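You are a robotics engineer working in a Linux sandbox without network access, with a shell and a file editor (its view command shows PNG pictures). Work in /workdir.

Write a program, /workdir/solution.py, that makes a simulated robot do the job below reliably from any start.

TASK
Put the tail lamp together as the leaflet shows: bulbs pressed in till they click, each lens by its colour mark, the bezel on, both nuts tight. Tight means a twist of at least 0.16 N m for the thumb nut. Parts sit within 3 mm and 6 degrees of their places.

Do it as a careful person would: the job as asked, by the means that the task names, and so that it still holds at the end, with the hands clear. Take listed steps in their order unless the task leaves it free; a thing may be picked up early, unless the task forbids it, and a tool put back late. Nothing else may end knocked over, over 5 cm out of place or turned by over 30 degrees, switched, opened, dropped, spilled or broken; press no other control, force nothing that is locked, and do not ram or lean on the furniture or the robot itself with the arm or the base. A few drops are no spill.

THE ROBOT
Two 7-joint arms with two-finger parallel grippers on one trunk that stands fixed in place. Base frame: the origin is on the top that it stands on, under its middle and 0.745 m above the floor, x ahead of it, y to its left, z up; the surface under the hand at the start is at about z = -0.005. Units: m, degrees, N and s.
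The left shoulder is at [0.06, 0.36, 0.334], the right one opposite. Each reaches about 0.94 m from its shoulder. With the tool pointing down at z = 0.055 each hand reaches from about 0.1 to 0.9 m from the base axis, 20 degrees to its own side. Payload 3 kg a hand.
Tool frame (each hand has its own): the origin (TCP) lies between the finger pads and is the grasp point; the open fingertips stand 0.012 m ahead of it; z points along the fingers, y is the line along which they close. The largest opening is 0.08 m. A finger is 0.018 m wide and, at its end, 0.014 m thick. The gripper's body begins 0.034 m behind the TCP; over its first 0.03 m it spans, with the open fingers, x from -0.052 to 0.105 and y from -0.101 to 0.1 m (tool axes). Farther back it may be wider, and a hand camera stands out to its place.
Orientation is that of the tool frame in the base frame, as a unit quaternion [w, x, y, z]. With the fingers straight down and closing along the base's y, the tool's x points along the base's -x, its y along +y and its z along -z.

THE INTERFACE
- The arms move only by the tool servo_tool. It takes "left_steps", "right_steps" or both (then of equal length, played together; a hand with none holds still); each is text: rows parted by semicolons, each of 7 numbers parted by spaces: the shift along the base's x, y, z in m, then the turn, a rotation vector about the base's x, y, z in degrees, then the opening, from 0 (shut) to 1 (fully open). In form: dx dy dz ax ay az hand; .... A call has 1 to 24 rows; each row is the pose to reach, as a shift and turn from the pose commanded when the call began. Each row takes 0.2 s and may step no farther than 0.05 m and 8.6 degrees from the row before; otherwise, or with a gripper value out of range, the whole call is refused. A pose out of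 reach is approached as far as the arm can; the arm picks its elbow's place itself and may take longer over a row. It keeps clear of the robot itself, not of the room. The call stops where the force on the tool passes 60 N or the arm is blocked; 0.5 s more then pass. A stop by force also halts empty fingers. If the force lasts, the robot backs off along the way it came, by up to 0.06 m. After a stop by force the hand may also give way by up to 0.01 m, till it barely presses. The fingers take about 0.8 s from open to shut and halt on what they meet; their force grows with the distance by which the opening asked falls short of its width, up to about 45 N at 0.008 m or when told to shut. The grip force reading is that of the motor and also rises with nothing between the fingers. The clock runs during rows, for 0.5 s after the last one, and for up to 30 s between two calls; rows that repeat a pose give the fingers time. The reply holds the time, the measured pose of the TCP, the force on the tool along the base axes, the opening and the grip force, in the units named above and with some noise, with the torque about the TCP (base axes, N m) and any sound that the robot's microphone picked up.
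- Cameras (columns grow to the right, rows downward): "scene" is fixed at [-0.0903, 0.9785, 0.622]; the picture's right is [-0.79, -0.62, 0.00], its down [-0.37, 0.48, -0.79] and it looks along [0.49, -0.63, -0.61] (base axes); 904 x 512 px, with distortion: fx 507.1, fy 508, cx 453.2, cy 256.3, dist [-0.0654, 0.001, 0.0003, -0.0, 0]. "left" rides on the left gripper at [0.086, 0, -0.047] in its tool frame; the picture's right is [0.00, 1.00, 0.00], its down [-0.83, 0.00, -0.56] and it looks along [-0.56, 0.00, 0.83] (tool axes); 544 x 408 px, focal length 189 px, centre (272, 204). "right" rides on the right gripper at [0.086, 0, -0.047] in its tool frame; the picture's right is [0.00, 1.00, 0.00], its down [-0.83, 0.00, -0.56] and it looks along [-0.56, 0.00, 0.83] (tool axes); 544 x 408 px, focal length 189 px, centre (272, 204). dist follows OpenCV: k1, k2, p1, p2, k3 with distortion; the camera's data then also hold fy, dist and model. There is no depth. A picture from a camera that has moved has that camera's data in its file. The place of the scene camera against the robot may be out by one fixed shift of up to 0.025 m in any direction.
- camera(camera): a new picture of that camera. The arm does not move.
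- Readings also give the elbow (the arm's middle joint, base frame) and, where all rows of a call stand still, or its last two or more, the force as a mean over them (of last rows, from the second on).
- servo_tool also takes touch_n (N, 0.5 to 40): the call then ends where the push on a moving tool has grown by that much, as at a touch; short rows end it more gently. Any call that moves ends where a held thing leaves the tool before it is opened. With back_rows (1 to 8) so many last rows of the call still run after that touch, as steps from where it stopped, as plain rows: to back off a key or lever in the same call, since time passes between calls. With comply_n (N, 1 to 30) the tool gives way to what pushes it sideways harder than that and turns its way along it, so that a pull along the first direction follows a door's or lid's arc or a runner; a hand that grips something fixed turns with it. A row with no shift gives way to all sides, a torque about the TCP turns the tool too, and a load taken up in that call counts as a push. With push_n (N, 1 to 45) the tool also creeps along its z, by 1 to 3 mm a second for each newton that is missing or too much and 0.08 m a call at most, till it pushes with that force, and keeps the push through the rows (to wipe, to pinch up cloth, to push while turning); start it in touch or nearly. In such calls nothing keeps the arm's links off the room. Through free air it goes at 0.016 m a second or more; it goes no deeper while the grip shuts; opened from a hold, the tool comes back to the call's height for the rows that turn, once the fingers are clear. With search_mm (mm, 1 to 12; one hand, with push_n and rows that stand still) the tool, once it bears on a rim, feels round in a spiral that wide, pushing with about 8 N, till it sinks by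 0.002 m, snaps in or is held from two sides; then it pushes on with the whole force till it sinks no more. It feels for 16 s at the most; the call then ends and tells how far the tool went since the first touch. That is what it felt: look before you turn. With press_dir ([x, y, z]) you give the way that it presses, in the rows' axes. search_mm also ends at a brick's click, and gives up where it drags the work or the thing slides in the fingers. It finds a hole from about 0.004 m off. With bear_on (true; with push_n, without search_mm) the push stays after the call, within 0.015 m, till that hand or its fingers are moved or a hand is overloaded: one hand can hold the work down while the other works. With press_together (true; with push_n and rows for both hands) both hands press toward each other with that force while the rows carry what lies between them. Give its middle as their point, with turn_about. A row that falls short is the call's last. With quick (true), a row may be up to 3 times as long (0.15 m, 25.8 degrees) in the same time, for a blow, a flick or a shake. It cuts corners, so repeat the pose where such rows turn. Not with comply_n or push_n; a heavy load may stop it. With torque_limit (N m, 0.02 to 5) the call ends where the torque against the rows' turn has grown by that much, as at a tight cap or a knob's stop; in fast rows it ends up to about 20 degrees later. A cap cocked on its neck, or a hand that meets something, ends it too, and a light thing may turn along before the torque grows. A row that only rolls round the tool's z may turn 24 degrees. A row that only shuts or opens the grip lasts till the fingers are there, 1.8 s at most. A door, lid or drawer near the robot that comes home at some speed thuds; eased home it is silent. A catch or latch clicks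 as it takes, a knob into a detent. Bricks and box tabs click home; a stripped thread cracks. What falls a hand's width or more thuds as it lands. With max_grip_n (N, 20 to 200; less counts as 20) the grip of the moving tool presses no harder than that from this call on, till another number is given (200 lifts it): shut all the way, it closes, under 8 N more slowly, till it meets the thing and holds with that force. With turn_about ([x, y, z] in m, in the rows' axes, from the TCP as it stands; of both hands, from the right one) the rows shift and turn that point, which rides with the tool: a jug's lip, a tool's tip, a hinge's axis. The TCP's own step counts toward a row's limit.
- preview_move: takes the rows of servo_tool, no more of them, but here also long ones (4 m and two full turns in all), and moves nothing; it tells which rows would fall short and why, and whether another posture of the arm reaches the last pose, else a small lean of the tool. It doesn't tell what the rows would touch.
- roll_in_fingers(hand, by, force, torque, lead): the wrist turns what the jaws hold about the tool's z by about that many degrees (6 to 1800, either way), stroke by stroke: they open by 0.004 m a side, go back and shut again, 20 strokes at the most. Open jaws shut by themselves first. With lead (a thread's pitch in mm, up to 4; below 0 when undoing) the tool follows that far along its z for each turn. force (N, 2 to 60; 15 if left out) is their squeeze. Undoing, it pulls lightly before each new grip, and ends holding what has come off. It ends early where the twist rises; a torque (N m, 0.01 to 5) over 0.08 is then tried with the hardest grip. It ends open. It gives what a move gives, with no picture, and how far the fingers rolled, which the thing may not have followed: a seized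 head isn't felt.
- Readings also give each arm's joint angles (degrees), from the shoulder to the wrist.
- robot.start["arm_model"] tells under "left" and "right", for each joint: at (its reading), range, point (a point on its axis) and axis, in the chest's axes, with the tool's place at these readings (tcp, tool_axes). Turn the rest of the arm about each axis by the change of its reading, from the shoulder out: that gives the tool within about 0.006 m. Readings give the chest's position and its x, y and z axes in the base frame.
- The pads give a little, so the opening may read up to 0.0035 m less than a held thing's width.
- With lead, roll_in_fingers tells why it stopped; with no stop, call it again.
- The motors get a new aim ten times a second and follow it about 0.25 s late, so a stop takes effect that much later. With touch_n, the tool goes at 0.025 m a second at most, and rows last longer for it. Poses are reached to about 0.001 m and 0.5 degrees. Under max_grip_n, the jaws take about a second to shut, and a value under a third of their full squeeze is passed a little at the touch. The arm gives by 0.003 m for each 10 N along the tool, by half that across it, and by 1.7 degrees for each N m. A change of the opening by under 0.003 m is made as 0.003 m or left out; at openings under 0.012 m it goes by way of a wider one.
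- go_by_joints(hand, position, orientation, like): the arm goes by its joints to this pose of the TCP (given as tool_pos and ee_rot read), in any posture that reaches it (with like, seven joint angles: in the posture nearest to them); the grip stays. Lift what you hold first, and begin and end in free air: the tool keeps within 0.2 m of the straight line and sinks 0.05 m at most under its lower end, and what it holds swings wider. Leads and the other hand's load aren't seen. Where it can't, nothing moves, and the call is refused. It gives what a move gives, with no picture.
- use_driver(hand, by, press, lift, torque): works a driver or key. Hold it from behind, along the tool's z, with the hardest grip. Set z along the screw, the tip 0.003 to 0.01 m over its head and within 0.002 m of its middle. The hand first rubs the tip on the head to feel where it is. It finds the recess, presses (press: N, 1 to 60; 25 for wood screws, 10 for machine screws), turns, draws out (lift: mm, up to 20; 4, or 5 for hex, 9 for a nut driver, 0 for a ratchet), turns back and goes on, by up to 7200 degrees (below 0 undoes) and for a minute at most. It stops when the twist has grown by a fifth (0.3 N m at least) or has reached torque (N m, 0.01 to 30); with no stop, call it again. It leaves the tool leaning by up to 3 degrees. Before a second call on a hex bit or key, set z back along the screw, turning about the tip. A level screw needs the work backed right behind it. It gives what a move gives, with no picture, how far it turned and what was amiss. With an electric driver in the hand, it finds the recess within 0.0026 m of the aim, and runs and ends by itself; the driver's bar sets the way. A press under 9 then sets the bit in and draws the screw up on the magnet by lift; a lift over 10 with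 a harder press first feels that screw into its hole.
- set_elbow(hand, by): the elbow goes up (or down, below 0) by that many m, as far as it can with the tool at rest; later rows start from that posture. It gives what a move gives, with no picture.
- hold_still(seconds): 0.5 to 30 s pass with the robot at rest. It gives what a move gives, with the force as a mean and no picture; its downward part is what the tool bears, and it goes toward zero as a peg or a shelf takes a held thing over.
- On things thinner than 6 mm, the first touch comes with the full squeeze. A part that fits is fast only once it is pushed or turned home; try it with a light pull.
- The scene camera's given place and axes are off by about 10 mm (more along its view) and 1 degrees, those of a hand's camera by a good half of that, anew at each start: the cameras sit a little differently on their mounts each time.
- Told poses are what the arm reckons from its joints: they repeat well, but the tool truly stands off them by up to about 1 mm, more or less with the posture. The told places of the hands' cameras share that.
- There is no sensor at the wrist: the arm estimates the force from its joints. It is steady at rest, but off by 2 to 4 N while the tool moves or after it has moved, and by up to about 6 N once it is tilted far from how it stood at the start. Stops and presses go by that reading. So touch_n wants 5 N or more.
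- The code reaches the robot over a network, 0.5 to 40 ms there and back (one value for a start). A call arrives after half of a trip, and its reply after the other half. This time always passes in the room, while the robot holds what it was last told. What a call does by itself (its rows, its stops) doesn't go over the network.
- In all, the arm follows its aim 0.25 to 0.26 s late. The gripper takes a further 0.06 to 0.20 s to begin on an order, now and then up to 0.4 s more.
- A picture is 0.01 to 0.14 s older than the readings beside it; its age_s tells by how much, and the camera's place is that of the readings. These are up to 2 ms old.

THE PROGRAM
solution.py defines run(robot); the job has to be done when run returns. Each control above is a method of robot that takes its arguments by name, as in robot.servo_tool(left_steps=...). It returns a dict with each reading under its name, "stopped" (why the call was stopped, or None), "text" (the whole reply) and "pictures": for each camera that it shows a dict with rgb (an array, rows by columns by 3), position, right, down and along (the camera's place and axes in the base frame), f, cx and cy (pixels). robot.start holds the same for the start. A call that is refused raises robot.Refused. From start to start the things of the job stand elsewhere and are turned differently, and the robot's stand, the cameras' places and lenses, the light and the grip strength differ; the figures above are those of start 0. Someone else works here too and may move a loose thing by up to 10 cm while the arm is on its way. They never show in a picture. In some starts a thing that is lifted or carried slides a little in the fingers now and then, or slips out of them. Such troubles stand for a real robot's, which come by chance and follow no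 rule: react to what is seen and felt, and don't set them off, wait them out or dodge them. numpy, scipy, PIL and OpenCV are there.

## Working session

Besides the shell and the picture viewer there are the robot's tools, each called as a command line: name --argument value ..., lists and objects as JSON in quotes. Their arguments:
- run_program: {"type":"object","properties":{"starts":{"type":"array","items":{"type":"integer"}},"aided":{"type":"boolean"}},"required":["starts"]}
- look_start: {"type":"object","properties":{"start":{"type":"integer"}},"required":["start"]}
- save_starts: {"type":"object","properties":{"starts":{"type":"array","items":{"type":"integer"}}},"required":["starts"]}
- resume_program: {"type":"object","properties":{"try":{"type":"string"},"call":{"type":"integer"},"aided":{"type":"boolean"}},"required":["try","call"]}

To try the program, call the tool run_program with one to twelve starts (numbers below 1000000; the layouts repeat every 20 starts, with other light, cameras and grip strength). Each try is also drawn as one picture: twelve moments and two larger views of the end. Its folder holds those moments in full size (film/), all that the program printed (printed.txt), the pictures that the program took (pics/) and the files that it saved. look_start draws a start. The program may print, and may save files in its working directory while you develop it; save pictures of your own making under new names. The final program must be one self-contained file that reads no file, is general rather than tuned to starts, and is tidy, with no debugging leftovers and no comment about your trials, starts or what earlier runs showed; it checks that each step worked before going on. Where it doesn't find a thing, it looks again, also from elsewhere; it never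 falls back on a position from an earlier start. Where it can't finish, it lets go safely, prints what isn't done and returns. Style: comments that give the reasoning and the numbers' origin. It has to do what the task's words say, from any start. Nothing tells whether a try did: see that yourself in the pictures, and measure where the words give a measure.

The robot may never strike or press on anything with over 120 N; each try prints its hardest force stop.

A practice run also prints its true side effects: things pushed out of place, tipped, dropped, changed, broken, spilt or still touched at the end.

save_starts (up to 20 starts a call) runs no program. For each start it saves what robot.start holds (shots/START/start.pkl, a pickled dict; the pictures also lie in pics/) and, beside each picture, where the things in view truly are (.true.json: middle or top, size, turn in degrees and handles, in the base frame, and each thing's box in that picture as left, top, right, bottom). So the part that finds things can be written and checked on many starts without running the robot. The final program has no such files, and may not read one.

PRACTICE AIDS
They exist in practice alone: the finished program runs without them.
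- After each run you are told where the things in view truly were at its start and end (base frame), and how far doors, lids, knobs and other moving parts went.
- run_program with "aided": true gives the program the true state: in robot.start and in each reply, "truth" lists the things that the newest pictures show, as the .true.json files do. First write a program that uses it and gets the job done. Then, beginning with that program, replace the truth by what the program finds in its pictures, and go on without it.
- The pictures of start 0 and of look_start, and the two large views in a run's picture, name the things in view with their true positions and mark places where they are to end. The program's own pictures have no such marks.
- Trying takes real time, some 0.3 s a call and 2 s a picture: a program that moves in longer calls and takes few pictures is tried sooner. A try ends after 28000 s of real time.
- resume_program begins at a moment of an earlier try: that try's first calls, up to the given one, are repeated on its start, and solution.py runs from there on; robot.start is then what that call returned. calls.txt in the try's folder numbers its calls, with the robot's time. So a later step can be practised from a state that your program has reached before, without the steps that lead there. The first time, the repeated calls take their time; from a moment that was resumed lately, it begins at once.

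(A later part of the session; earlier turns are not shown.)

View /workdir/dev/sheetA.png

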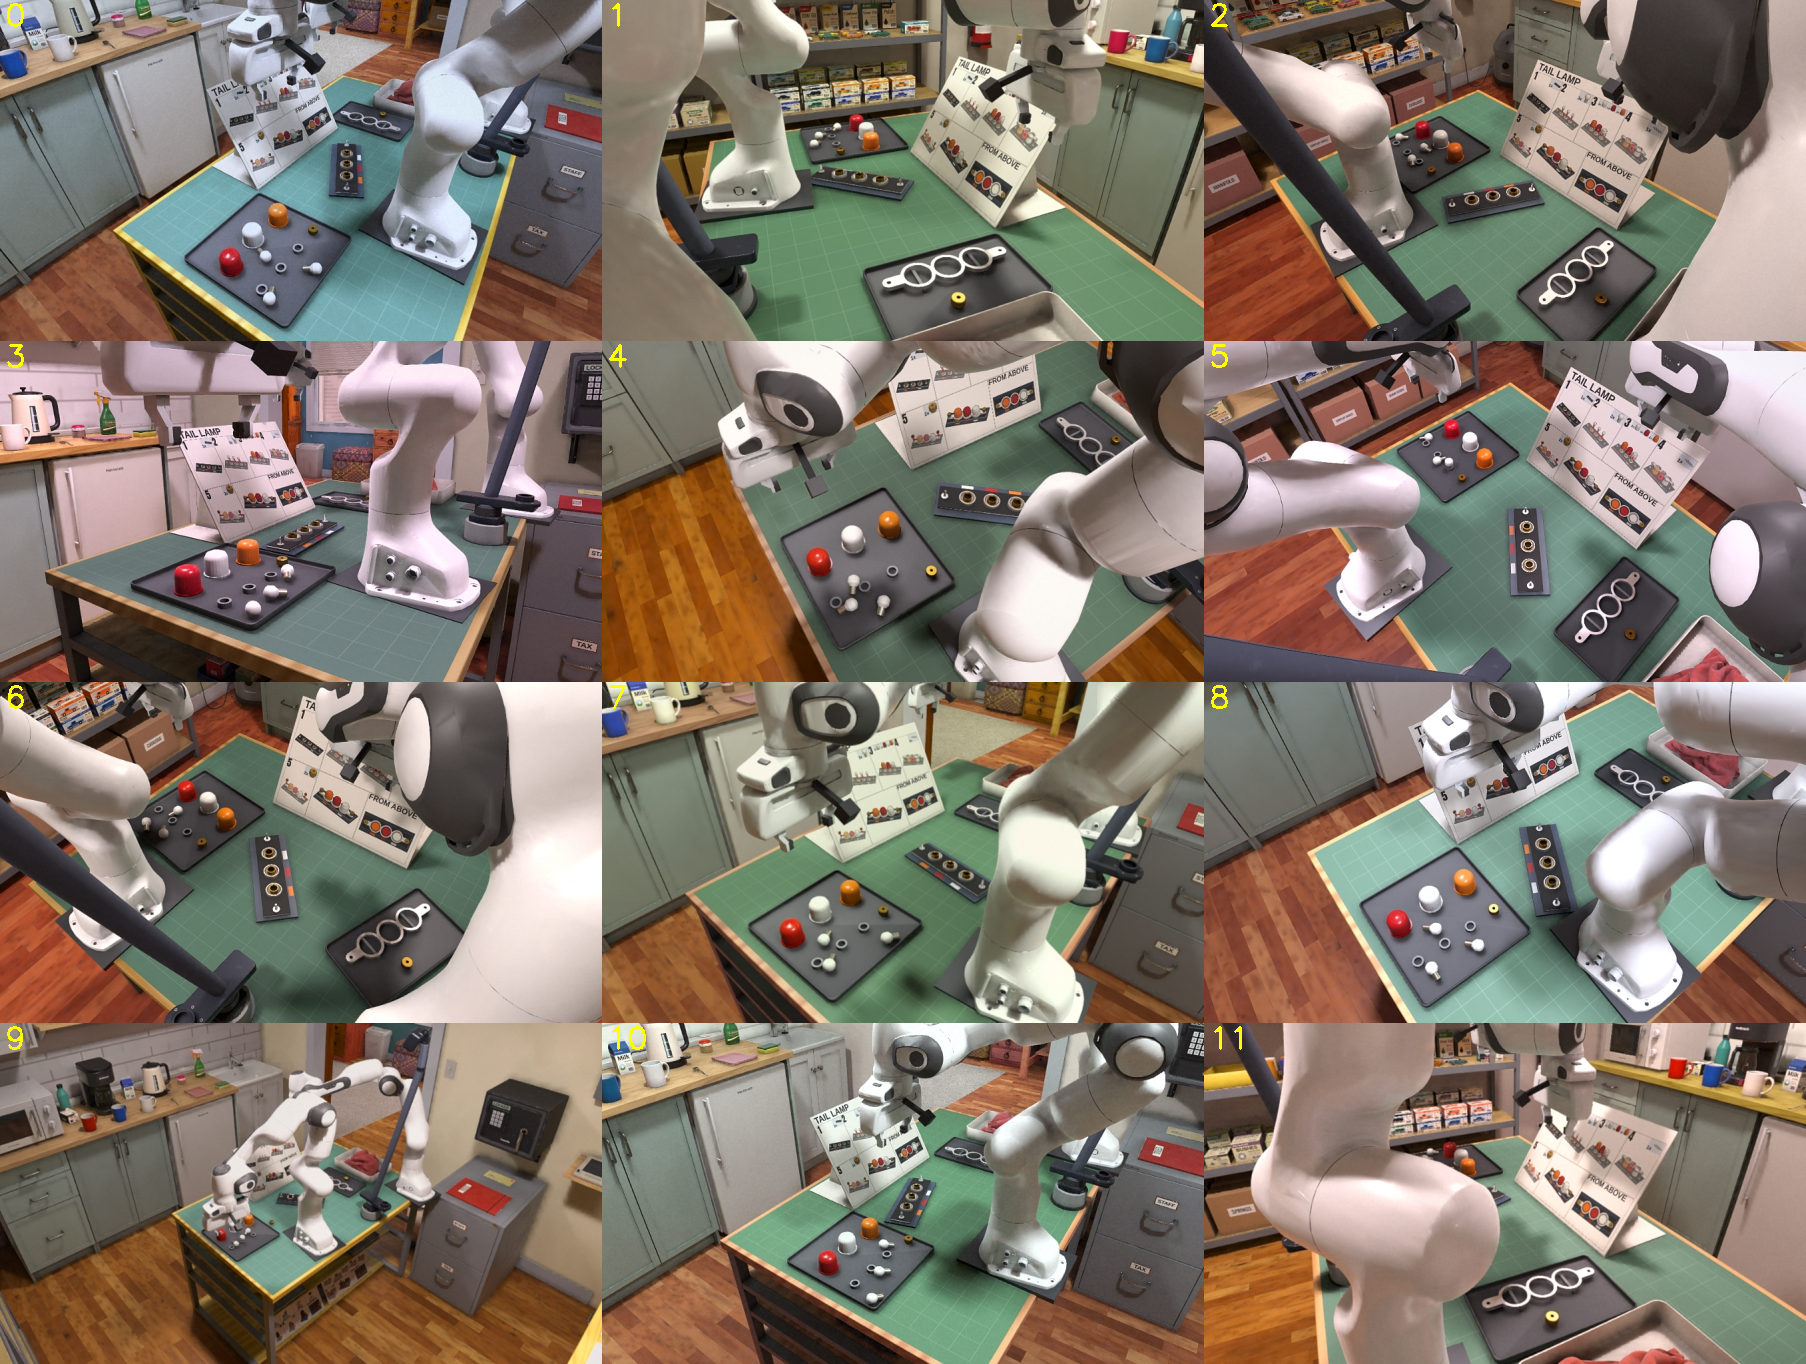

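View /workdir/dev/sheetB.png

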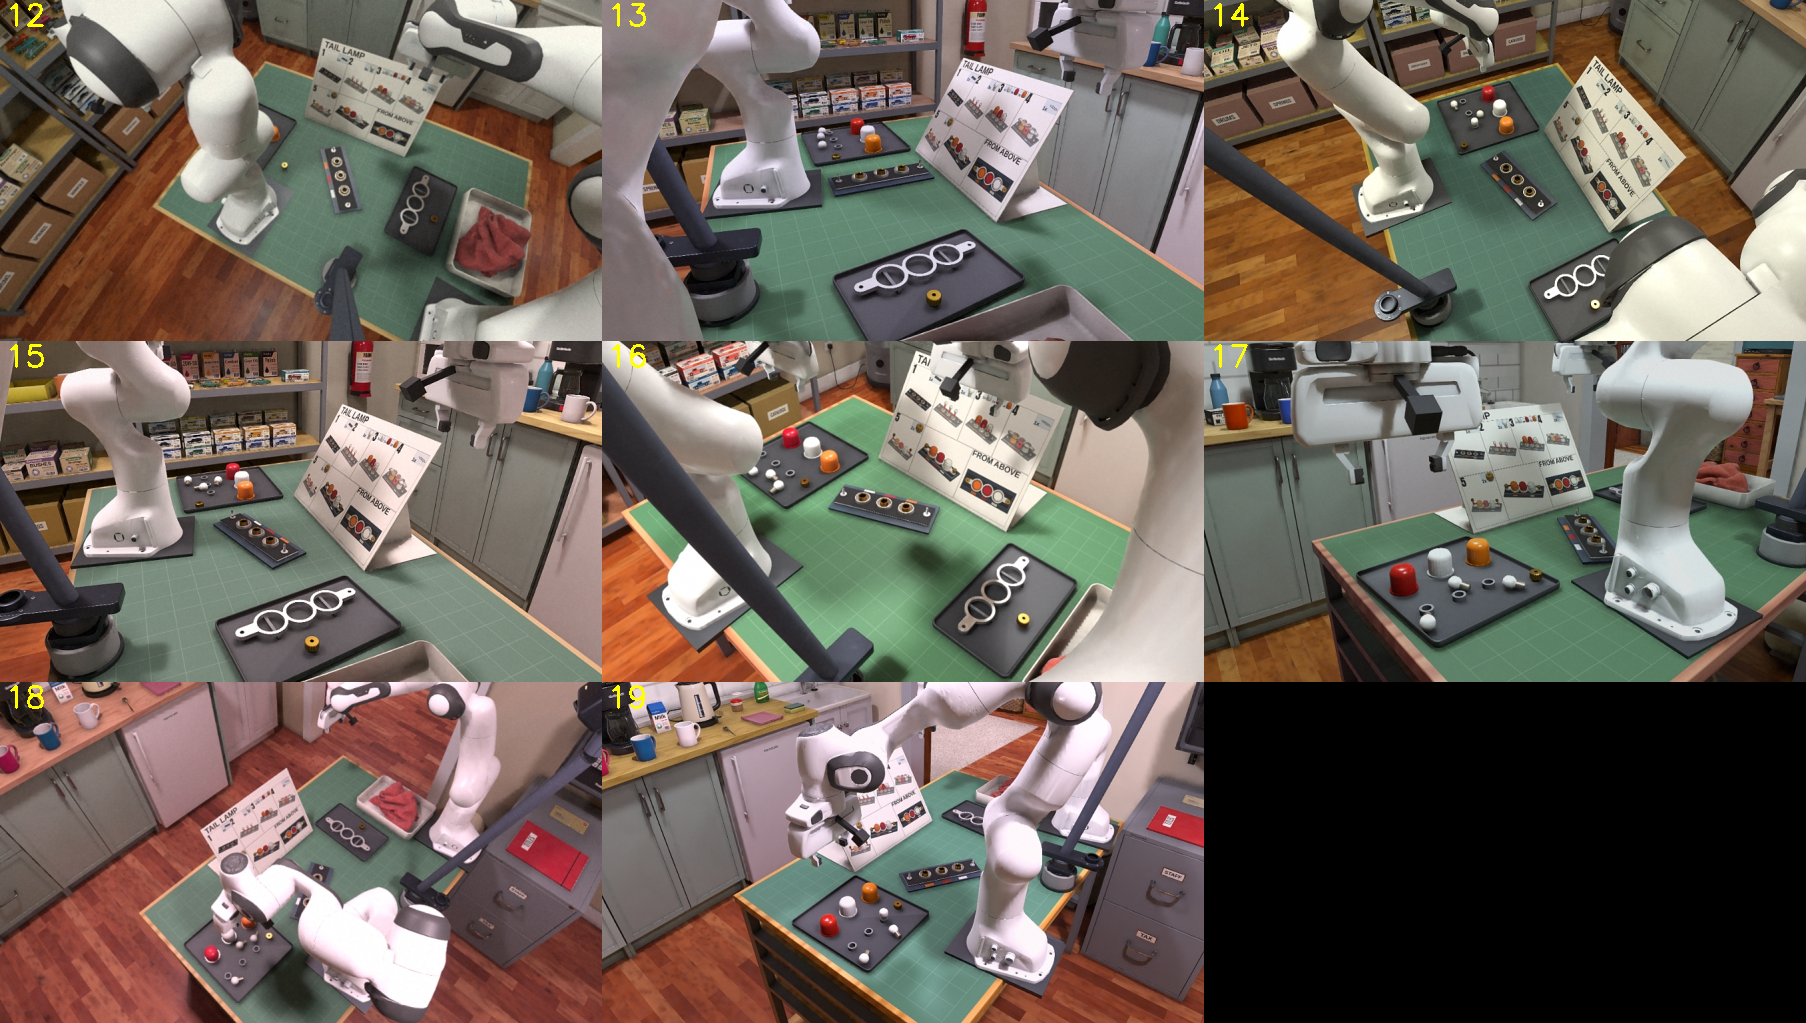

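```bash
cd /workdir; grep -E "==|bulb|nut|lens" dev/tab.txt | sed 's/ L .*//; s/\[0.052, 0.052, 0.048\]//' | awk '/==/{printf "\n%s",$0;next}{gsub(/  +/," ");gsub(/pearl |thumb | lens/,"");printf "%s;",$0}'; echo; grep "parts tray" dev/tab.txt | grep "0.27, 0.29" | cut -c20-80
```

```text
==  0 orange [0.332, 0.55, 0.023] -86.0 0 ; bulb [0.173, 0.62, 0.01] 32.0 78 ; bulb [0.2, 0.724, 0.01] -59.0 78 ; bulb [0.281, 0.657, 0.01] -15.0 78 ; red [0.32, 0.72, 0.023] -86.0 0 ; nut [0.238, 0.53, 0.008] -86.0 0 ; nut [0.377, -0.095, 0.008] -87.0 0 ; white [0.336, 0.635, 0.023] -86.0 0 ;
==  1 orange [0.341, 0.556, 0.019] -83.0 0 ; bulb [0.18, 0.606, 0.007] 54.0 78 ; bulb [0.198, 0.668, 0.007] 43.0 78 ; bulb [0.251, 0.719, 0.007] -129.0 78 ; red [0.322, 0.725, 0.019] -83.0 0 ; nut [0.248, 0.532, 0.004] -83.0 0 ; nut [0.365, -0.093, 0.004] -82.0 0 ; white [0.341, 0.642, 0.019] -83.0 0 ;
==  2 orange [0.334, 0.466, 0.023] -84.0 0 ; bulb [0.217, 0.517, 0.011] -157.0 78 ; bulb [0.246, 0.649, 0.011] -70.0 78 ; bulb [0.28, 0.548, 0.011] -22.0 78 ; red [0.315, 0.635, 0.023] -84.0 0 ; nut [0.241, 0.443, 0.009] -84.0 0 ; nut [0.315, -0.127, 0.009] -86.0 0 ; white [0.334, 0.552, 0.023] -84.0 0 ;
==  3 orange [0.34, 0.477, 0.026] -83.0 0 ; bulb [0.168, 0.634, 0.014] -37.0 78 ; bulb [0.177, 0.571, 0.014] -118.0 78 ; bulb [0.215, 0.495, 0.014] 132.0 78 ; red [0.319, 0.646, 0.026] -83.0 0 ; nut [0.267, 0.453, 0.011] -163.0 0 ; nut [0.422, -0.154, 0.011] -86.0 0 ; white [0.34, 0.563, 0.026] -83.0 0 ;
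==  4 orange [0.385, 0.409, 0.02] -88.0 0 ; bulb [0.231, 0.511, 0.008] 134.0 78 ; bulb [0.264, 0.57, 0.008] 87.0 78 ; bulb [0.3, 0.54, 0.008] 146.0 78 ; red [0.38, 0.579, 0.02] -88.0 0 ; nut [0.245, 0.389, 0.006] 25.0 0 ; nut [0.318, -0.23, 0.006] -89.0 0 ; white [0.392, 0.494, 0.02] -88.0 0 ;
==  5 orange [0.461, 0.455, 0.023] -96.0 0 ; bulb [0.366, 0.555, 0.01] -10.0 78 ; bulb [0.371, 0.514, 0.02] -96.0 0 ; bulb [0.399, 0.661, 0.01] 160.0 79 ; red [0.477, 0.624, 0.023] -96.0 0 ; nut [0.321, -0.16, 0.008] -92.0 0 ; nut [0.365, 0.451, 0.008] -96.0 0 ; white [0.479, 0.538, 0.023] -96.0 0 ;
==  6 orange [0.363, 0.35, 0.022] -94.0 0 ; bulb [0.222, 0.514, 0.01] -132.0 78 ; bulb [0.233, 0.456, 0.01] 52.0 78 ; bulb [0.303, 0.488, 0.01] 113.0 78 ; red [0.376, 0.52, 0.022] -94.0 0 ; nut [0.268, 0.344, 0.008] -94.0 0 ; nut [0.292, -0.235, 0.008] -108.0 0 ; white [0.38, 0.434, 0.022] -94.0 0 ;
==  7 orange [0.45, 0.356, 0.023] -96.0 0 ; bulb [0.294, 0.408, 0.011] -119.0 78 ; bulb [0.351, 0.531, 0.011] -61.0 78 ; bulb [0.405, 0.489, 0.011] -71.0 78 ; red [0.467, 0.525, 0.023] -96.0 0 ; nut [0.354, 0.353, 0.009] -96.0 0 ; white [0.468, 0.44, 0.023] -96.0 0 ;
==  8 orange [0.355, 0.546, 0.018] -87.0 0 ; bulb [0.212, 0.704, 0.006] 136.0 78 ; bulb [0.214, 0.606, 0.006] 143.0 78 ; bulb [0.297, 0.661, 0.006] 90.0 78 ; red [0.345, 0.715, 0.018] -87.0 0 ; nut [0.261, 0.527, 0.004] -87.0 0 ; nut [0.328, -0.1, 0.004] -84.0 0 ; white [0.36, 0.631, 0.018] -87.0 0 ;
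==  9 orange [0.314, 0.548, 0.024] -82.0 0 ; bulb [0.204, 0.649, 0.021] -82.0 0 ; bulb [0.207, 0.688, 0.012] 7.0 78 ; bulb [0.245, 0.599, 0.012] 115.0 78 ; red [0.291, 0.716, 0.024] -82.0 0 ; nut [0.243, 0.457, 0.005] -6.0 0 ; nut [0.318, -0.11, 0.009] -79.0 0 ; white [0.312, 0.633, 0.024] -82.0 0 ;
==  10 orange [0.41, 0.494, 0.019] -90.0 0 ; bulb [0.244, 0.685, 0.006] 172.0 78 ; bulb [0.284, 0.604, 0.006] -100.0 78 ; bulb [0.336, 0.515, 0.006] -81.0 78 ; red [0.409, 0.664, 0.019] -90.0 0 ; nut [0.3, 0.465, 0.004] -34.0 0 ; nut [0.353, -0.144, 0.004] -88.0 0 ; white [0.419, 0.579, 0.019] -90.0 0 ;
==  11 orange [0.357, 0.359, 0.027] -85.0 0 ; bulb [0.254, 0.499, 0.015] -52.0 78 ; bulb [0.285, 0.555, 0.015] 28.0 78 ; bulb [0.299, 0.39, 0.015] 59.0 78 ; red [0.343, 0.528, 0.027] -85.0 0 ; nut [0.312, -0.284, 0.012] -88.0 0 ; white [0.36, 0.444, 0.027] -85.0 0 ;
==  12 orange [0.31, 0.464, 0.026] -88.0 0 ; bulb [0.142, 0.602, 0.014] -132.0 78 ; bulb [0.181, 0.559, 0.014] 77.0 78 ; bulb [0.229, 0.531, 0.014] 127.0 78 ; red [0.304, 0.634, 0.026] -88.0 0 ; nut [0.223, 0.349, 0.008] 131.0 0 ; nut [0.319, -0.184, 0.012] -88.0 0 ; white [0.317, 0.549, 0.026] -88.0 0 ;
==  13 orange [0.314, 0.56, 0.021] -80.0 0 ; bulb [0.159, 0.687, 0.008] 98.0 78 ; bulb [0.167, 0.612, 0.008] 75.0 78 ; bulb [0.172, 0.734, 0.008] 31.0 78 ; red [0.284, 0.727, 0.021] -80.0 0 ; nut [0.202, 0.503, 0.006] 53.0 0 ; nut [0.324, -0.076, 0.006] -72.0 0 ; white [0.309, 0.645, 0.021] -80.0 0 ;
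==  14 orange [0.43, 0.452, 0.023] -94.0 0 ; bulb [0.312, 0.625, 0.01] -135.0 78 ; bulb [0.339, 0.507, 0.02] -94.0 0 ; bulb [0.377, 0.554, 0.01] -18.0 78 ; red [0.441, 0.621, 0.023] -94.0 0 ; nut [0.271, 0.438, 0.008] 153.0 0 ; nut [0.363, -0.183, 0.008] -89.0 0 ; white [0.446, 0.536, 0.023] -94.0 0 ;
==  15 orange [0.304, 0.556, 0.021] -81.0 0 ; bulb [0.13, 0.688, 0.008] -136.0 78 ; bulb [0.173, 0.63, 0.008] -152.0 78 ; bulb [0.224, 0.666, 0.008] -150.0 78 ; red [0.277, 0.724, 0.021] -81.0 0 ; nut [0.17, 0.503, 0.006] 59.0 0 ; nut [0.353, -0.064, 0.006] -73.0 0 ; white [0.3, 0.641, 0.021] -81.0 0 ;
==  16 orange [0.436, 0.466, 0.023] -93.0 0 ; bulb [0.281, 0.501, 0.01] 111.0 78 ; bulb [0.286, 0.61, 0.01] 123.0 78 ; bulb [0.304, 0.545, 0.01] -30.0 78 ; red [0.445, 0.636, 0.023] -93.0 0 ; nut [0.326, -0.171, 0.008] -93.0 0 ; nut [0.34, 0.459, 0.008] -93.0 0 ; white [0.451, 0.551, 0.023] -93.0 0 ;
==  17 orange [0.323, 0.559, 0.023] -80.0 0 ; bulb [0.159, 0.731, 0.01] 23.0 78 ; bulb [0.188, 0.557, 0.01] -86.0 78 ; bulb [0.236, 0.642, 0.01] 176.0 78 ; red [0.292, 0.726, 0.023] -80.0 0 ; nut [0.195, 0.505, 0.008] 55.0 0 ; nut [0.395, -0.081, 0.008] -85.0 0 ; white [0.317, 0.644, 0.023] -80.0 0 ;
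==  18 orange [0.405, 0.474, 0.019] -92.0 0 ; bulb [0.283, 0.646, 0.007] -119.0 78 ; bulb [0.347, 0.5, 0.007] 1.0 78 ; bulb [0.363, 0.55, 0.007] -97.0 78 ; red [0.411, 0.644, 0.019] -92.0 0 ; nut [0.31, 0.464, 0.005] -92.0 0 ; nut [0.356, -0.154, 0.005] -93.0 0 ; white [0.418, 0.559, 0.019] -92.0 0 ;
==  19 orange [0.449, 0.381, 0.02] -94.0 0 ; bulb [0.3, 0.467, 0.007] 161.0 78 ; bulb [0.314, 0.581, 0.007] -74.0 78 ; bulb [0.358, 0.438, 0.017] -94.0 0 ; red [0.461, 0.551, 0.02] -94.0 0 ; nut [0.353, 0.375, 0.005] -94.0 0 ; white [0.465, 0.466, 0.02] -94.0 0 ;
 [0.286, 0.632, 0.002] [0.27, 0.29, 0.014] -86.0 0  
 [0.291, 0.636, -0.002] [0.27, 0.29, 0.014] -83.0 0  
 [0.285, 0.546, 0.003] [0.27, 0.29, 0.014] -84.0 0  
 [0.29, 0.556, 0.005] [0.27, 0.29, 0.014] -83.0 0  
 [0.342, 0.493, 0.0] [0.27, 0.29, 0.014] -88.0 0  
 [0.429, 0.543, 0.002] [0.27, 0.29, 0.014] -96.0 0  
 [0.33, 0.438, 0.002] [0.27, 0.29, 0.014] -94.0 0  
 [0.418, 0.445, 0.003] [0.27, 0.29, 0.014] -96.0 0  
 [0.31, 0.628, -0.002] [0.27, 0.29, 0.014] -87.0 0  
 [0.263, 0.626, 0.003] [0.27, 0.29, 0.014] -82.0 0  
 [0.369, 0.579, -0.002] [0.27, 0.29, 0.014] -90.0 0  
 [0.31, 0.44, 0.006] [0.27, 0.29, 0.014] -85.0 0  
 [0.267, 0.547, 0.006] [0.27, 0.29, 0.014] -88.0 0  
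 [0.26, 0.636, 0.0] [0.27, 0.29, 0.014] -80.0 0  
 [0.396, 0.539, 0.002] [0.27, 0.29, 0.014] -94.0 0  
 [0.251, 0.634, 0.0] [0.27, 0.29, 0.014] -81.0 0  
 [0.401, 0.553, 0.002] [0.27, 0.29, 0.014] -93.0 0  
 [0.268, 0.635, 0.002] [0.27, 0.29, 0.014] -80.0 0  
 [0.368, 0.561, -0.001] [0.27, 0.29, 0.014] -92.0 0  
 [0.415, 0.469, -0.001] [0.27, 0.29, 0.014] -94.0 0  
```

```bash
cd /workdir; cat > dev/base0.py <<'E'
import numpy as np, cv2, pickle
from scipy.spatial.transform import Rotation as Rot
DOWN=np.diag([-1.,1,-1])
CAM=np.array([0.086,0,-0.047])
def Rz(a): return Rot.from_euler('z',a,degrees=True).as_matrix()
def Ry(a): return Rot.from_euler('y',a,degrees=True).as_matrix()
def Rx(a): return Rot.from_euler('x',a,degrees=True).as_matrix()
def tool(yaw,pitch=0): return Rz(yaw)@Ry(pitch)@DOWN   # pitch>0: camera looks more straight down
class Bot:
    def __init__(s,robot):
        s.r=robot; s.last=robot.start; s.grip={h:(1.0 if robot.start[h+'_finger_force']<3 else 0.0) for h in('left','right')}; s.shots=[]
    def pose(s,h):
        q=s.last[h+'_ee_rot']; return np.array(s.last[h+'_tool_pos']),Rot.from_quat([*q[1:],q[0]]).as_matrix()
    def go(s,h,p=None,R=None,g=None,step=0.04,hold=0,say=False,**kw):
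        p0,R0=s.pose(h)
        p=p0 if p is None else np.array(p,float); R=R0 if R is None else R
        if g is not None: s.grip[h]=g
        d=p-p0; w=Rot.from_matrix(R@R0.T).as_rotvec(degrees=True)
        n=int(max(1,np.ceil(np.linalg.norm(d)/step),np.ceil(np.linalg.norm(w)/8)))
        m=min(n,24-hold)
        rows=[[*(d*i/n),*(w*i/n),s.grip[h]] for i in range(1,m+1)]
        rows+=[rows[-1]]*hold
        s.last=s.r.servo_tool(**{h+'_steps':';'.join(' '.join('%.5f'%v for v in r) for r in rows)},**kw)
        if s.last['stopped'] or say: print('--',h,s.last['stopped'],'\n',s.brief(h))
        if m<n and not s.last['stopped']: return s.go(h,p,R,step=step,hold=hold,say=say,**kw)
        return s.last
    def brief(s,h):
        o='right' if h=='left' else 'left'
        return ' | '.join(l for l in s.last['text'].split('\n') if not l.startswith((o,'chest',h+'_elbow','truth')))
    def shot(s,h,tag=''):
        r=s.r.camera(camera=h); pic=dict(r['pictures'][h]); 
        if h!='scene': pic['pose']=s.pose(h)
        pic['truth']=r.get('truth'); pic['tag']=tag; pic['h']=h
        pic['gap']=s.last.get(h+'_finger_gap')
        s.shots.append(pic); pickle.dump(s.shots,open('shots.pkl','wb')); return r
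    def view(s,h,target,dist,yaw,pitch,tag=''):
        R=tool(yaw,pitch); al=R@np.array([-0.563,0,0.826])
        p=np.array(target)-al*dist-R@CAM
        s.go(h,p,R); print(tag,p.round(4),s.pose(h)[0],s.last[h+'_joint angles']); return s.shot(h,tag)
E
cat > dev/ex1.py <<'E'
def run(robot):
    b=Bot(robot)
    print(robot.start.get('truth'))
    print([a for a in dir(robot) if not a.startswith('_')])
    b.go('right',[0.4,-0.15,0.33]); print(b.last['text']); print(b.last.keys(), b.last['pictures'].keys())
    r=b.view('left',[0.27,0.63,0],0.30,30,34,'tray'); print(r['text'],r.keys())
    b.view('left',[0.24,0.66,0],0.17,30,34,'tray2')
    b.view('left',[0.332,0.55,0.02],0.15,30,0,'lens')
    b.go('left',[0.33,0.45,0.2],tool(0,0))
    b.view('left',[0.313,0.262,0.01],0.22,0,34,'body')
    b.view('left',[0.313,0.262,0.01],0.145,32,34,'body2')
    b.view('left',[0.313,0.262,0.01],0.13,32,0,'body3')
    b.view('left',[0.313,0.262,0.01],0.13,32,-20,'body4')
    b.view('left',[0.26,0.347,0.01],0.12,32,-20,'stud')
    b.go('left',[0.36,0.3,0.2],tool(0,0))
    b.view('left',[0.54,0.39,0.15],0.19,0,-25,'leaf1')
    b.view('left',[0.54,0.19,0.15],0.19,0,-25,'leaf2')
    b.go('left',[0.33,0.45,0.25],tool(0,0))
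    b.view('right',[0.392,-0.03,0.01],0.15,90,34,'bezel')
    b.view('right',[0.392,-0.04,0.01],0.15,90,-15,'bezel2')
E
cat dev/base0.py dev/ex1.py > solution.py
```

```text
(no output)
```

run_program --starts '[0]' --aided true

```text
start 0: the program ran to its end; ended at 27 s after 28 calls; force stops 0; side effects: none; picture: runs/003_start0/film.png
truly, at the start (base frame, m): lamp body middle [0.313, 0.262, 0.014], turned -58.0 degrees; orange lens middle [0.332, 0.55, 0.023], turned -86.0 degrees; red lens middle [0.32, 0.72, 0.023], turned -86.0 degrees; white lens middle [0.336, 0.635, 0.023], turned -86.0 degrees; chrome bezel middle [0.392, -0.019, 0.01], turned 3.0 degrees; pearl bulb middle [0.2, 0.724, 0.01], turned -59.0 degrees; pearl bulb middle [0.281, 0.657, 0.01], turned -15.0 degrees; pearl bulb middle [0.173, 0.62, 0.01], turned 32.0 degrees; thumb nut middle [0.238, 0.53, 0.008], turned -86.0 degrees; thumb nut middle [0.377, -0.095, 0.008], turned -87.0 degrees; tail lamp leaflet middle [0.557, 0.289, 0.128], turned -89.0 degrees; black parts tray middle [0.394, -0.049, 0.002], turned -87.0 degrees; black parts tray middle [0.286, 0.632, 0.002], turned -86.0 degrees
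truly, at the end (base frame, m): lamp body middle [0.313, 0.262, 0.014], turned -58.0 degrees; orange lens middle [0.332, 0.55, 0.023], turned -86.0 degrees; red lens middle [0.32, 0.72, 0.023], turned -86.0 degrees; white lens middle [0.336, 0.635, 0.023], turned -86.0 degrees; chrome bezel middle [0.392, -0.019, 0.01], turned 3.0 degrees; pearl bulb middle [0.2, 0.724, 0.01], turned -59.0 degrees; pearl bulb middle [0.281, 0.657, 0.01], turned -15.0 degrees; pearl bulb middle [0.173, 0.62, 0.01], turned 32.0 degrees; thumb nut middle [0.238, 0.53, 0.008], turned -86.0 degrees; thumb nut middle [0.377, -0.095, 0.008], turned -87.0 degrees; black parts tray middle [0.394, -0.049, 0.002], turned -87.0 degrees; tail lamp leaflet middle [0.557, 0.289, 0.128], turned -89.0 degrees; shallow basket middle [0.321, -0.268, 0.02], turned 4.0 degrees
Refused', 'start']
time_s: 2.0
left_tool_pos: [0.3504, 0.5073, 0.3391]
left_ee_rot: [0.0, 0.0, 1.0, 0.0]
left_wrist_force: [-0.5, 0.4, -1.1]
left_torque: [-0.01, -0.07, -0.01]
left_finger_gap: 0.0801
left_finger_force: 0.1
left_joint angles: [-27.3, -41.4, 0.3, 155.2, 0.3, 66.2, -27.1]
left_elbow: [-0.07, 0.2921, 0.626]
right_tool_pos: [0.3998, -0.1504, 0.3294]
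right_ee_rot: [0.002, 0.0, 1.0, 0.002]
right_wrist_force: [-1.2, 0.3, -0.6]
right_torque: [-0.09, -0.07, 0.05]
right_finger_gap: 0.0801
right_finger_force: 0.1
right_joint angles: [30.7, -25.9, 0.9, 145.6, 0.5, 60.1, 31.2]
right_elbow: [0.004, -0.392, 0.654]
right joints allow a turn about the tool's z of: [130.0, -290.0]
chest position: [-0.0, -0.0, 0.3339]
chest axes: [[1.0, -0.0001, 0.0], [0.0001, 1.0, 0.0], [0.0, 0.0, 1.0]]
dict_keys(['stopped', 'text', 'time_s', 'left_tool_pos', 'left_ee_rot', 'left_wrist_force', 'left_torque', 'left_finger_gap', 'left_finger_force', 'left_joint angles', 'left_elbow', 'right_tool_pos', 'right_ee_rot', 'right_wrist_force', 'right_torque', 'right_finger_gap', 'right_finger_force', 'right_joint angles', 'right_elbow', "right joints allow a turn about the tool's z of", 'chest position', 'chest axes', 'truth', 'pictures']) dict_keys([])
tray [0.3077 0.6518 0.2128] [0.3076 0.652  0.2126] [-39.9, 1.6, -5.6, 133.7, -8.6, 77.9, -11.2]
taken dict_keys(['stopped', 'text', 'taken', 'truth', 'pictures'])
tray2 [0.2783 0.6821 0.0829] [0.2782 0.6817 0.0829] [-42.3, 18.3, -8.6, 135.2, -10.4, 59.2, -13.4]
lens [0.3333 0.5508 0.0969] [0.3338 0.5512 0.0975] [-34.4, -2.9, -0.7, 167.9, -1.5, 14.9, -3.5]
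body [0.3569 0.262  0.1429] [0.3561 0.2619 0.1423] [-36.4, -0.2, 50.8, 149.2, 8.7, 64.2, 8.5]
body2 [0.3506 0.2855 0.0679] [0.3509 0.2866 0.068 ] [-43.0, 13.3, 45.4, 155.2, 14.6, 44.5, 22.7]
body3 [0.3239 0.2688 0.0704] [0.3244 0.2682 0.0709] [-57.2, -6.1, 90.1, 173.6, 43.4, 8.7, 22.0]
body4 [0.3057 0.2574 0.0711] [0.3053 0.2578 0.071 ] [-105.3, -12.1, 163.3, 174.0, 72.9, -17.4, 18.3]
stud [0.2596 0.3467 0.0653] [0.3047 0.259  0.072 ] [-105.2, -11.7, 163.1, 174.3, 72.6, -17.4, 18.3]
leaf1 [0.4745 0.39   0.2408] [0.4746 0.391  0.2405] [-105.1, 14.8, 111.0, 136.9, 145.4, -27.2, -148.6]
leaf2 [0.4745 0.19   0.2408] [0.4748 0.1887 0.2406] [-95.6, -6.7, 124.8, 126.8, 164.8, -28.1, -137.3]
bezel [0.392  0.0143 0.0729] [ 0.393  -0.004   0.1022] [44.2, 25.2, 8.2, 119.2, -21.4, 64.7, -12.7]
bezel2 [ 0.392  -0.0584  0.0847] [ 0.3927 -0.0591  0.0851] [2.9, 15.8, 37.9, 151.9, 20.4, 6.1, -71.0]
```

```bash
cd /workdir; ls runs/003_start0 runs/003_start0/pics; head -c 600 runs/003_start0/printed.txt; cat runs/003_start0/calls.txt | cut -c1-150 | head -5; cat > dev/mont.py <<'E'
import sys,pickle,cv2,numpy as np
run=sys.argv[1]; S=pickle.load(open(run+'/shots.pkl','rb'))
idx=[int(a) for a in sys.argv[4:]] or range(len(S)); sc=float(sys.argv[2]); nc=int(sys.argv[3])
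ims=[]
for i in idx:
    im=cv2.resize(S[i]['rgb'],None,fx=sc,fy=sc,interpolation=cv2.INTER_CUBIC if sc>1 else cv2.INTER_AREA).copy(); cv2.putText(im,f"{i} {S[i]['tag']}",(5,20),0,.6,(255,255,0),2); ims.append(im)
while len(ims)%nc: ims.append(ims[0]*0)
cv2.imwrite('dev/m.png',np.vstack([np.hstack(ims[r:r+nc]) for r in range(0,len(ims),nc)])[...,::-1])
E
python3 dev/mont.py runs/003_start0 1.8 2 8 9 4 6
```

```text
runs/003_start0:
calls.txt
film
film.png
pics
printed.txt
shots.pkl
solution.py

runs/003_start0/pics:
000_left.json
000_left.png
000_right.json
000_right.png
000_scene.json
000_scene.png
003_left.json
003_left.png
006_left.json
006_left.png
008_left.json
008_left.png
011_left.json
011_left.png
014_left.json
014_left.png
016_left.json
016_left.png
018_left.json
018_left.png
020_left.json
020_left.png
024_left.json
024_left.png
026_left.json
026_left.png
030_right.json
030_right.png
032_right.json
032_right.png
[{'name': 'lamp body', 'centre': [0.313, 0.262, 0.014], 'size': [0.256, 0.096, 0.038], 'yaw': -58.0, 'tilt': 0, 'foot_top_z': [-0.005, 0.033]}, {'name': 'orange lens', 'centre': [0.332, 0.55, 0.023], 'size': [0.052, 0.052, 0.048], 'yaw': -86.0, 'tilt': 0, 'foot_top_z': [-0.001, 0.047]}, {'name': 'red lens', 'centre': [0.32, 0.72, 0.023], 'size': [0.052, 0.052, 0.048], 'yaw': -86.0, 'tilt': 0, 'foot_top_z': [-0.001, 0.047]}, {'name': 'white lens', 'centre': [0.336, 0.635, 0.023], 'size': [0.052, 0.052, 0.048], 'yaw': -86.0, 'tilt': 0, 'foot_top_z': [-0.001, 0.047]}, {'name': 'chrome bezel', 'ce1 2.0 s servo_tool
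2 3.7 s servo_tool
3 3.7 s camera
4 5.0 s servo_tool
5 5.0 s camera
```

View /workdir/dev/m.png

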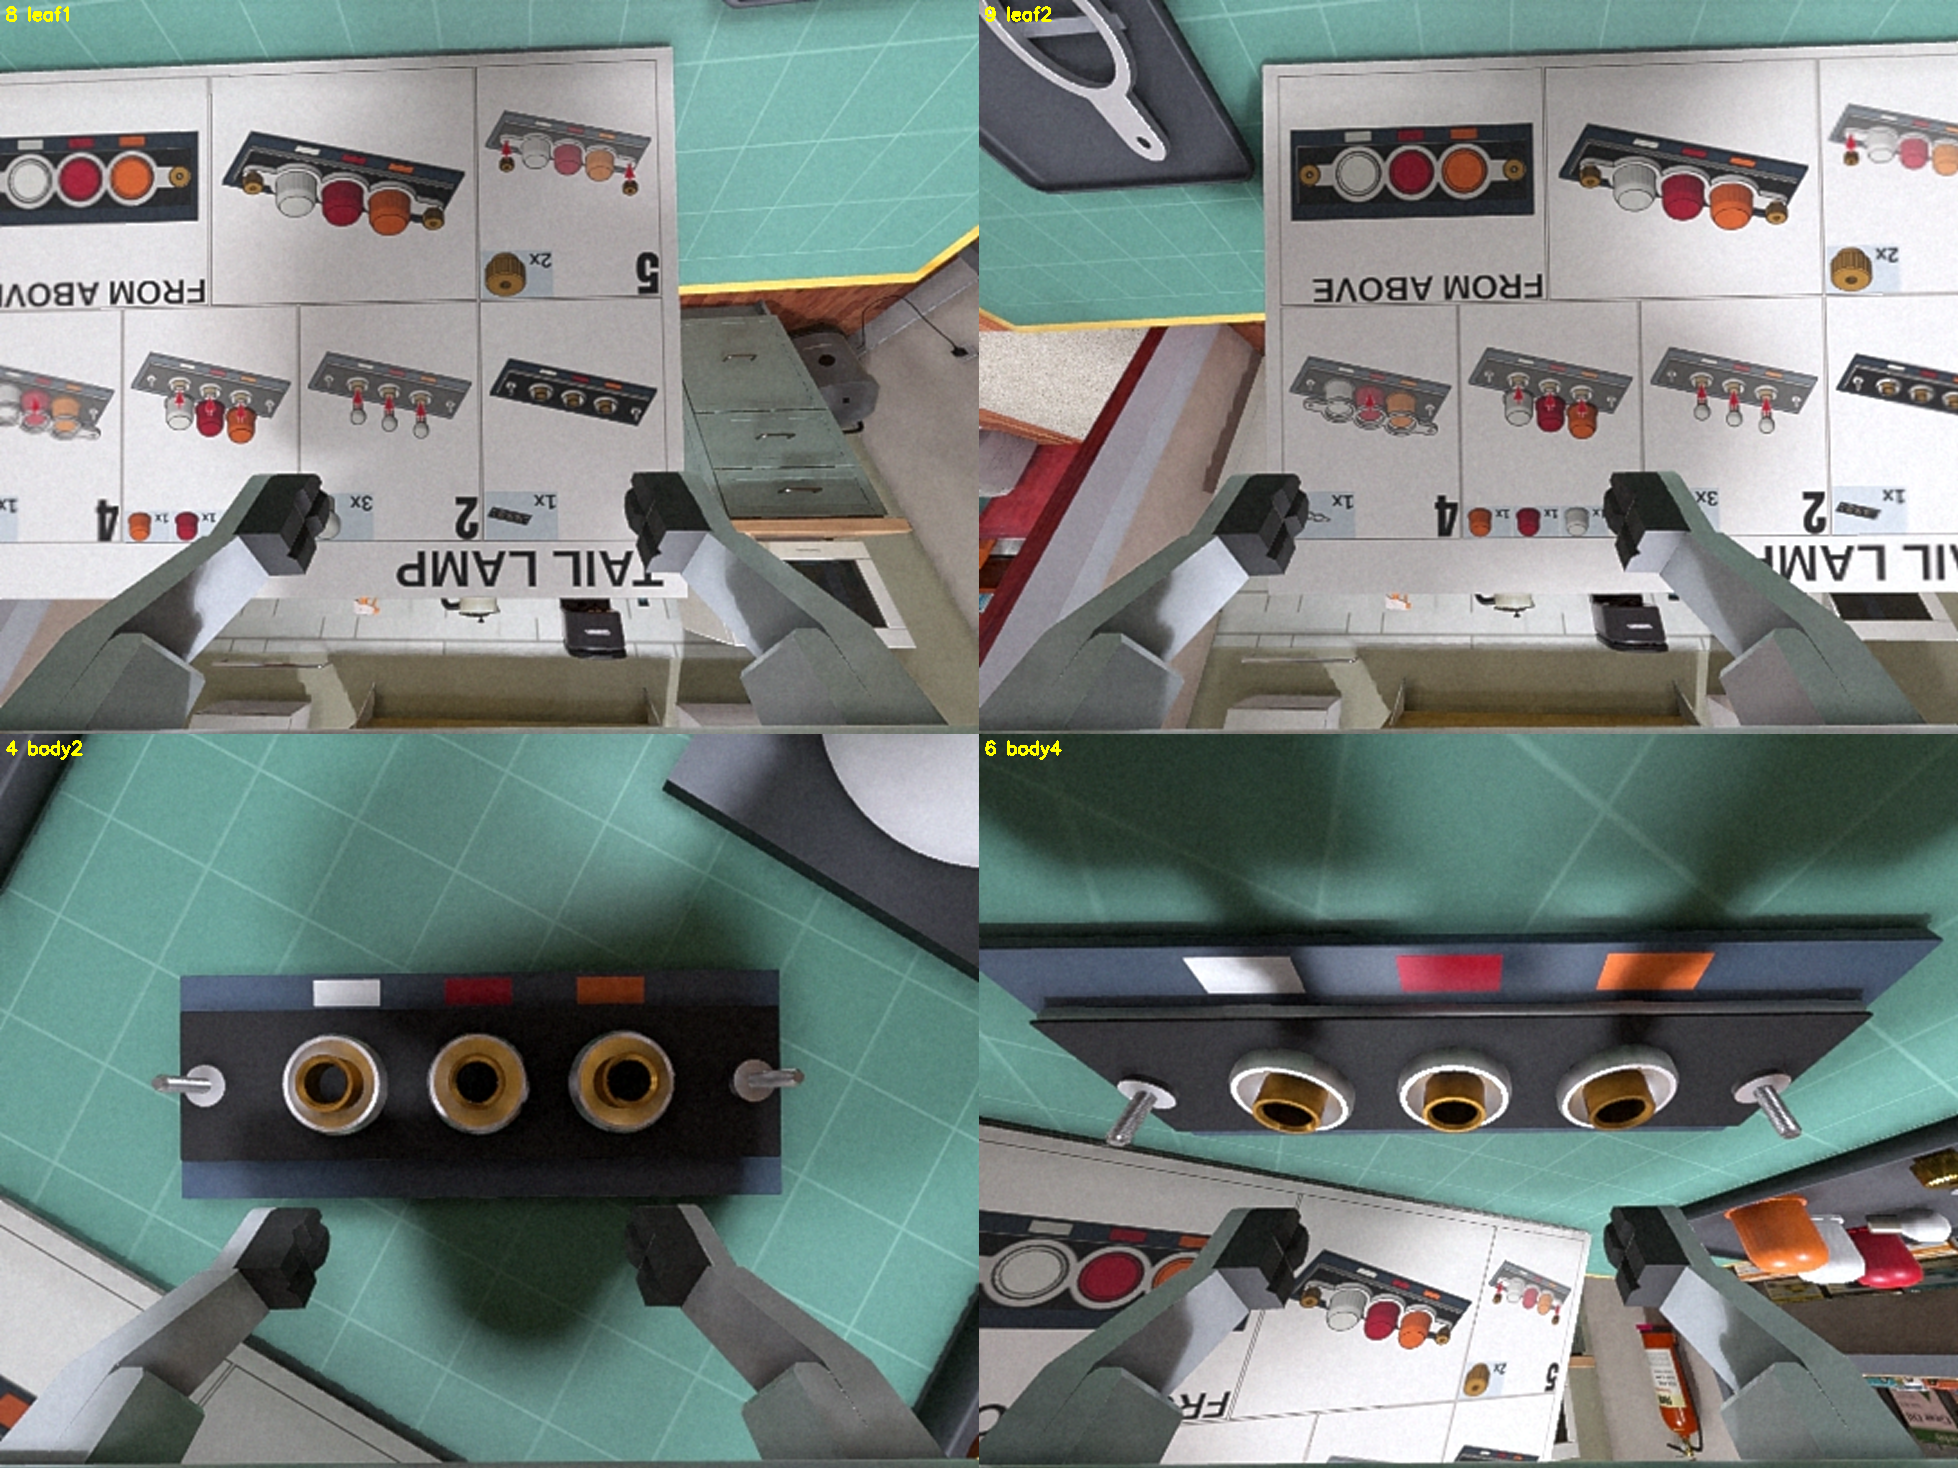

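```bash
cd /workdir; python3 dev/mont.py runs/003_start0 1.8 2 1 2 10 11
```

```text
(no output)
```

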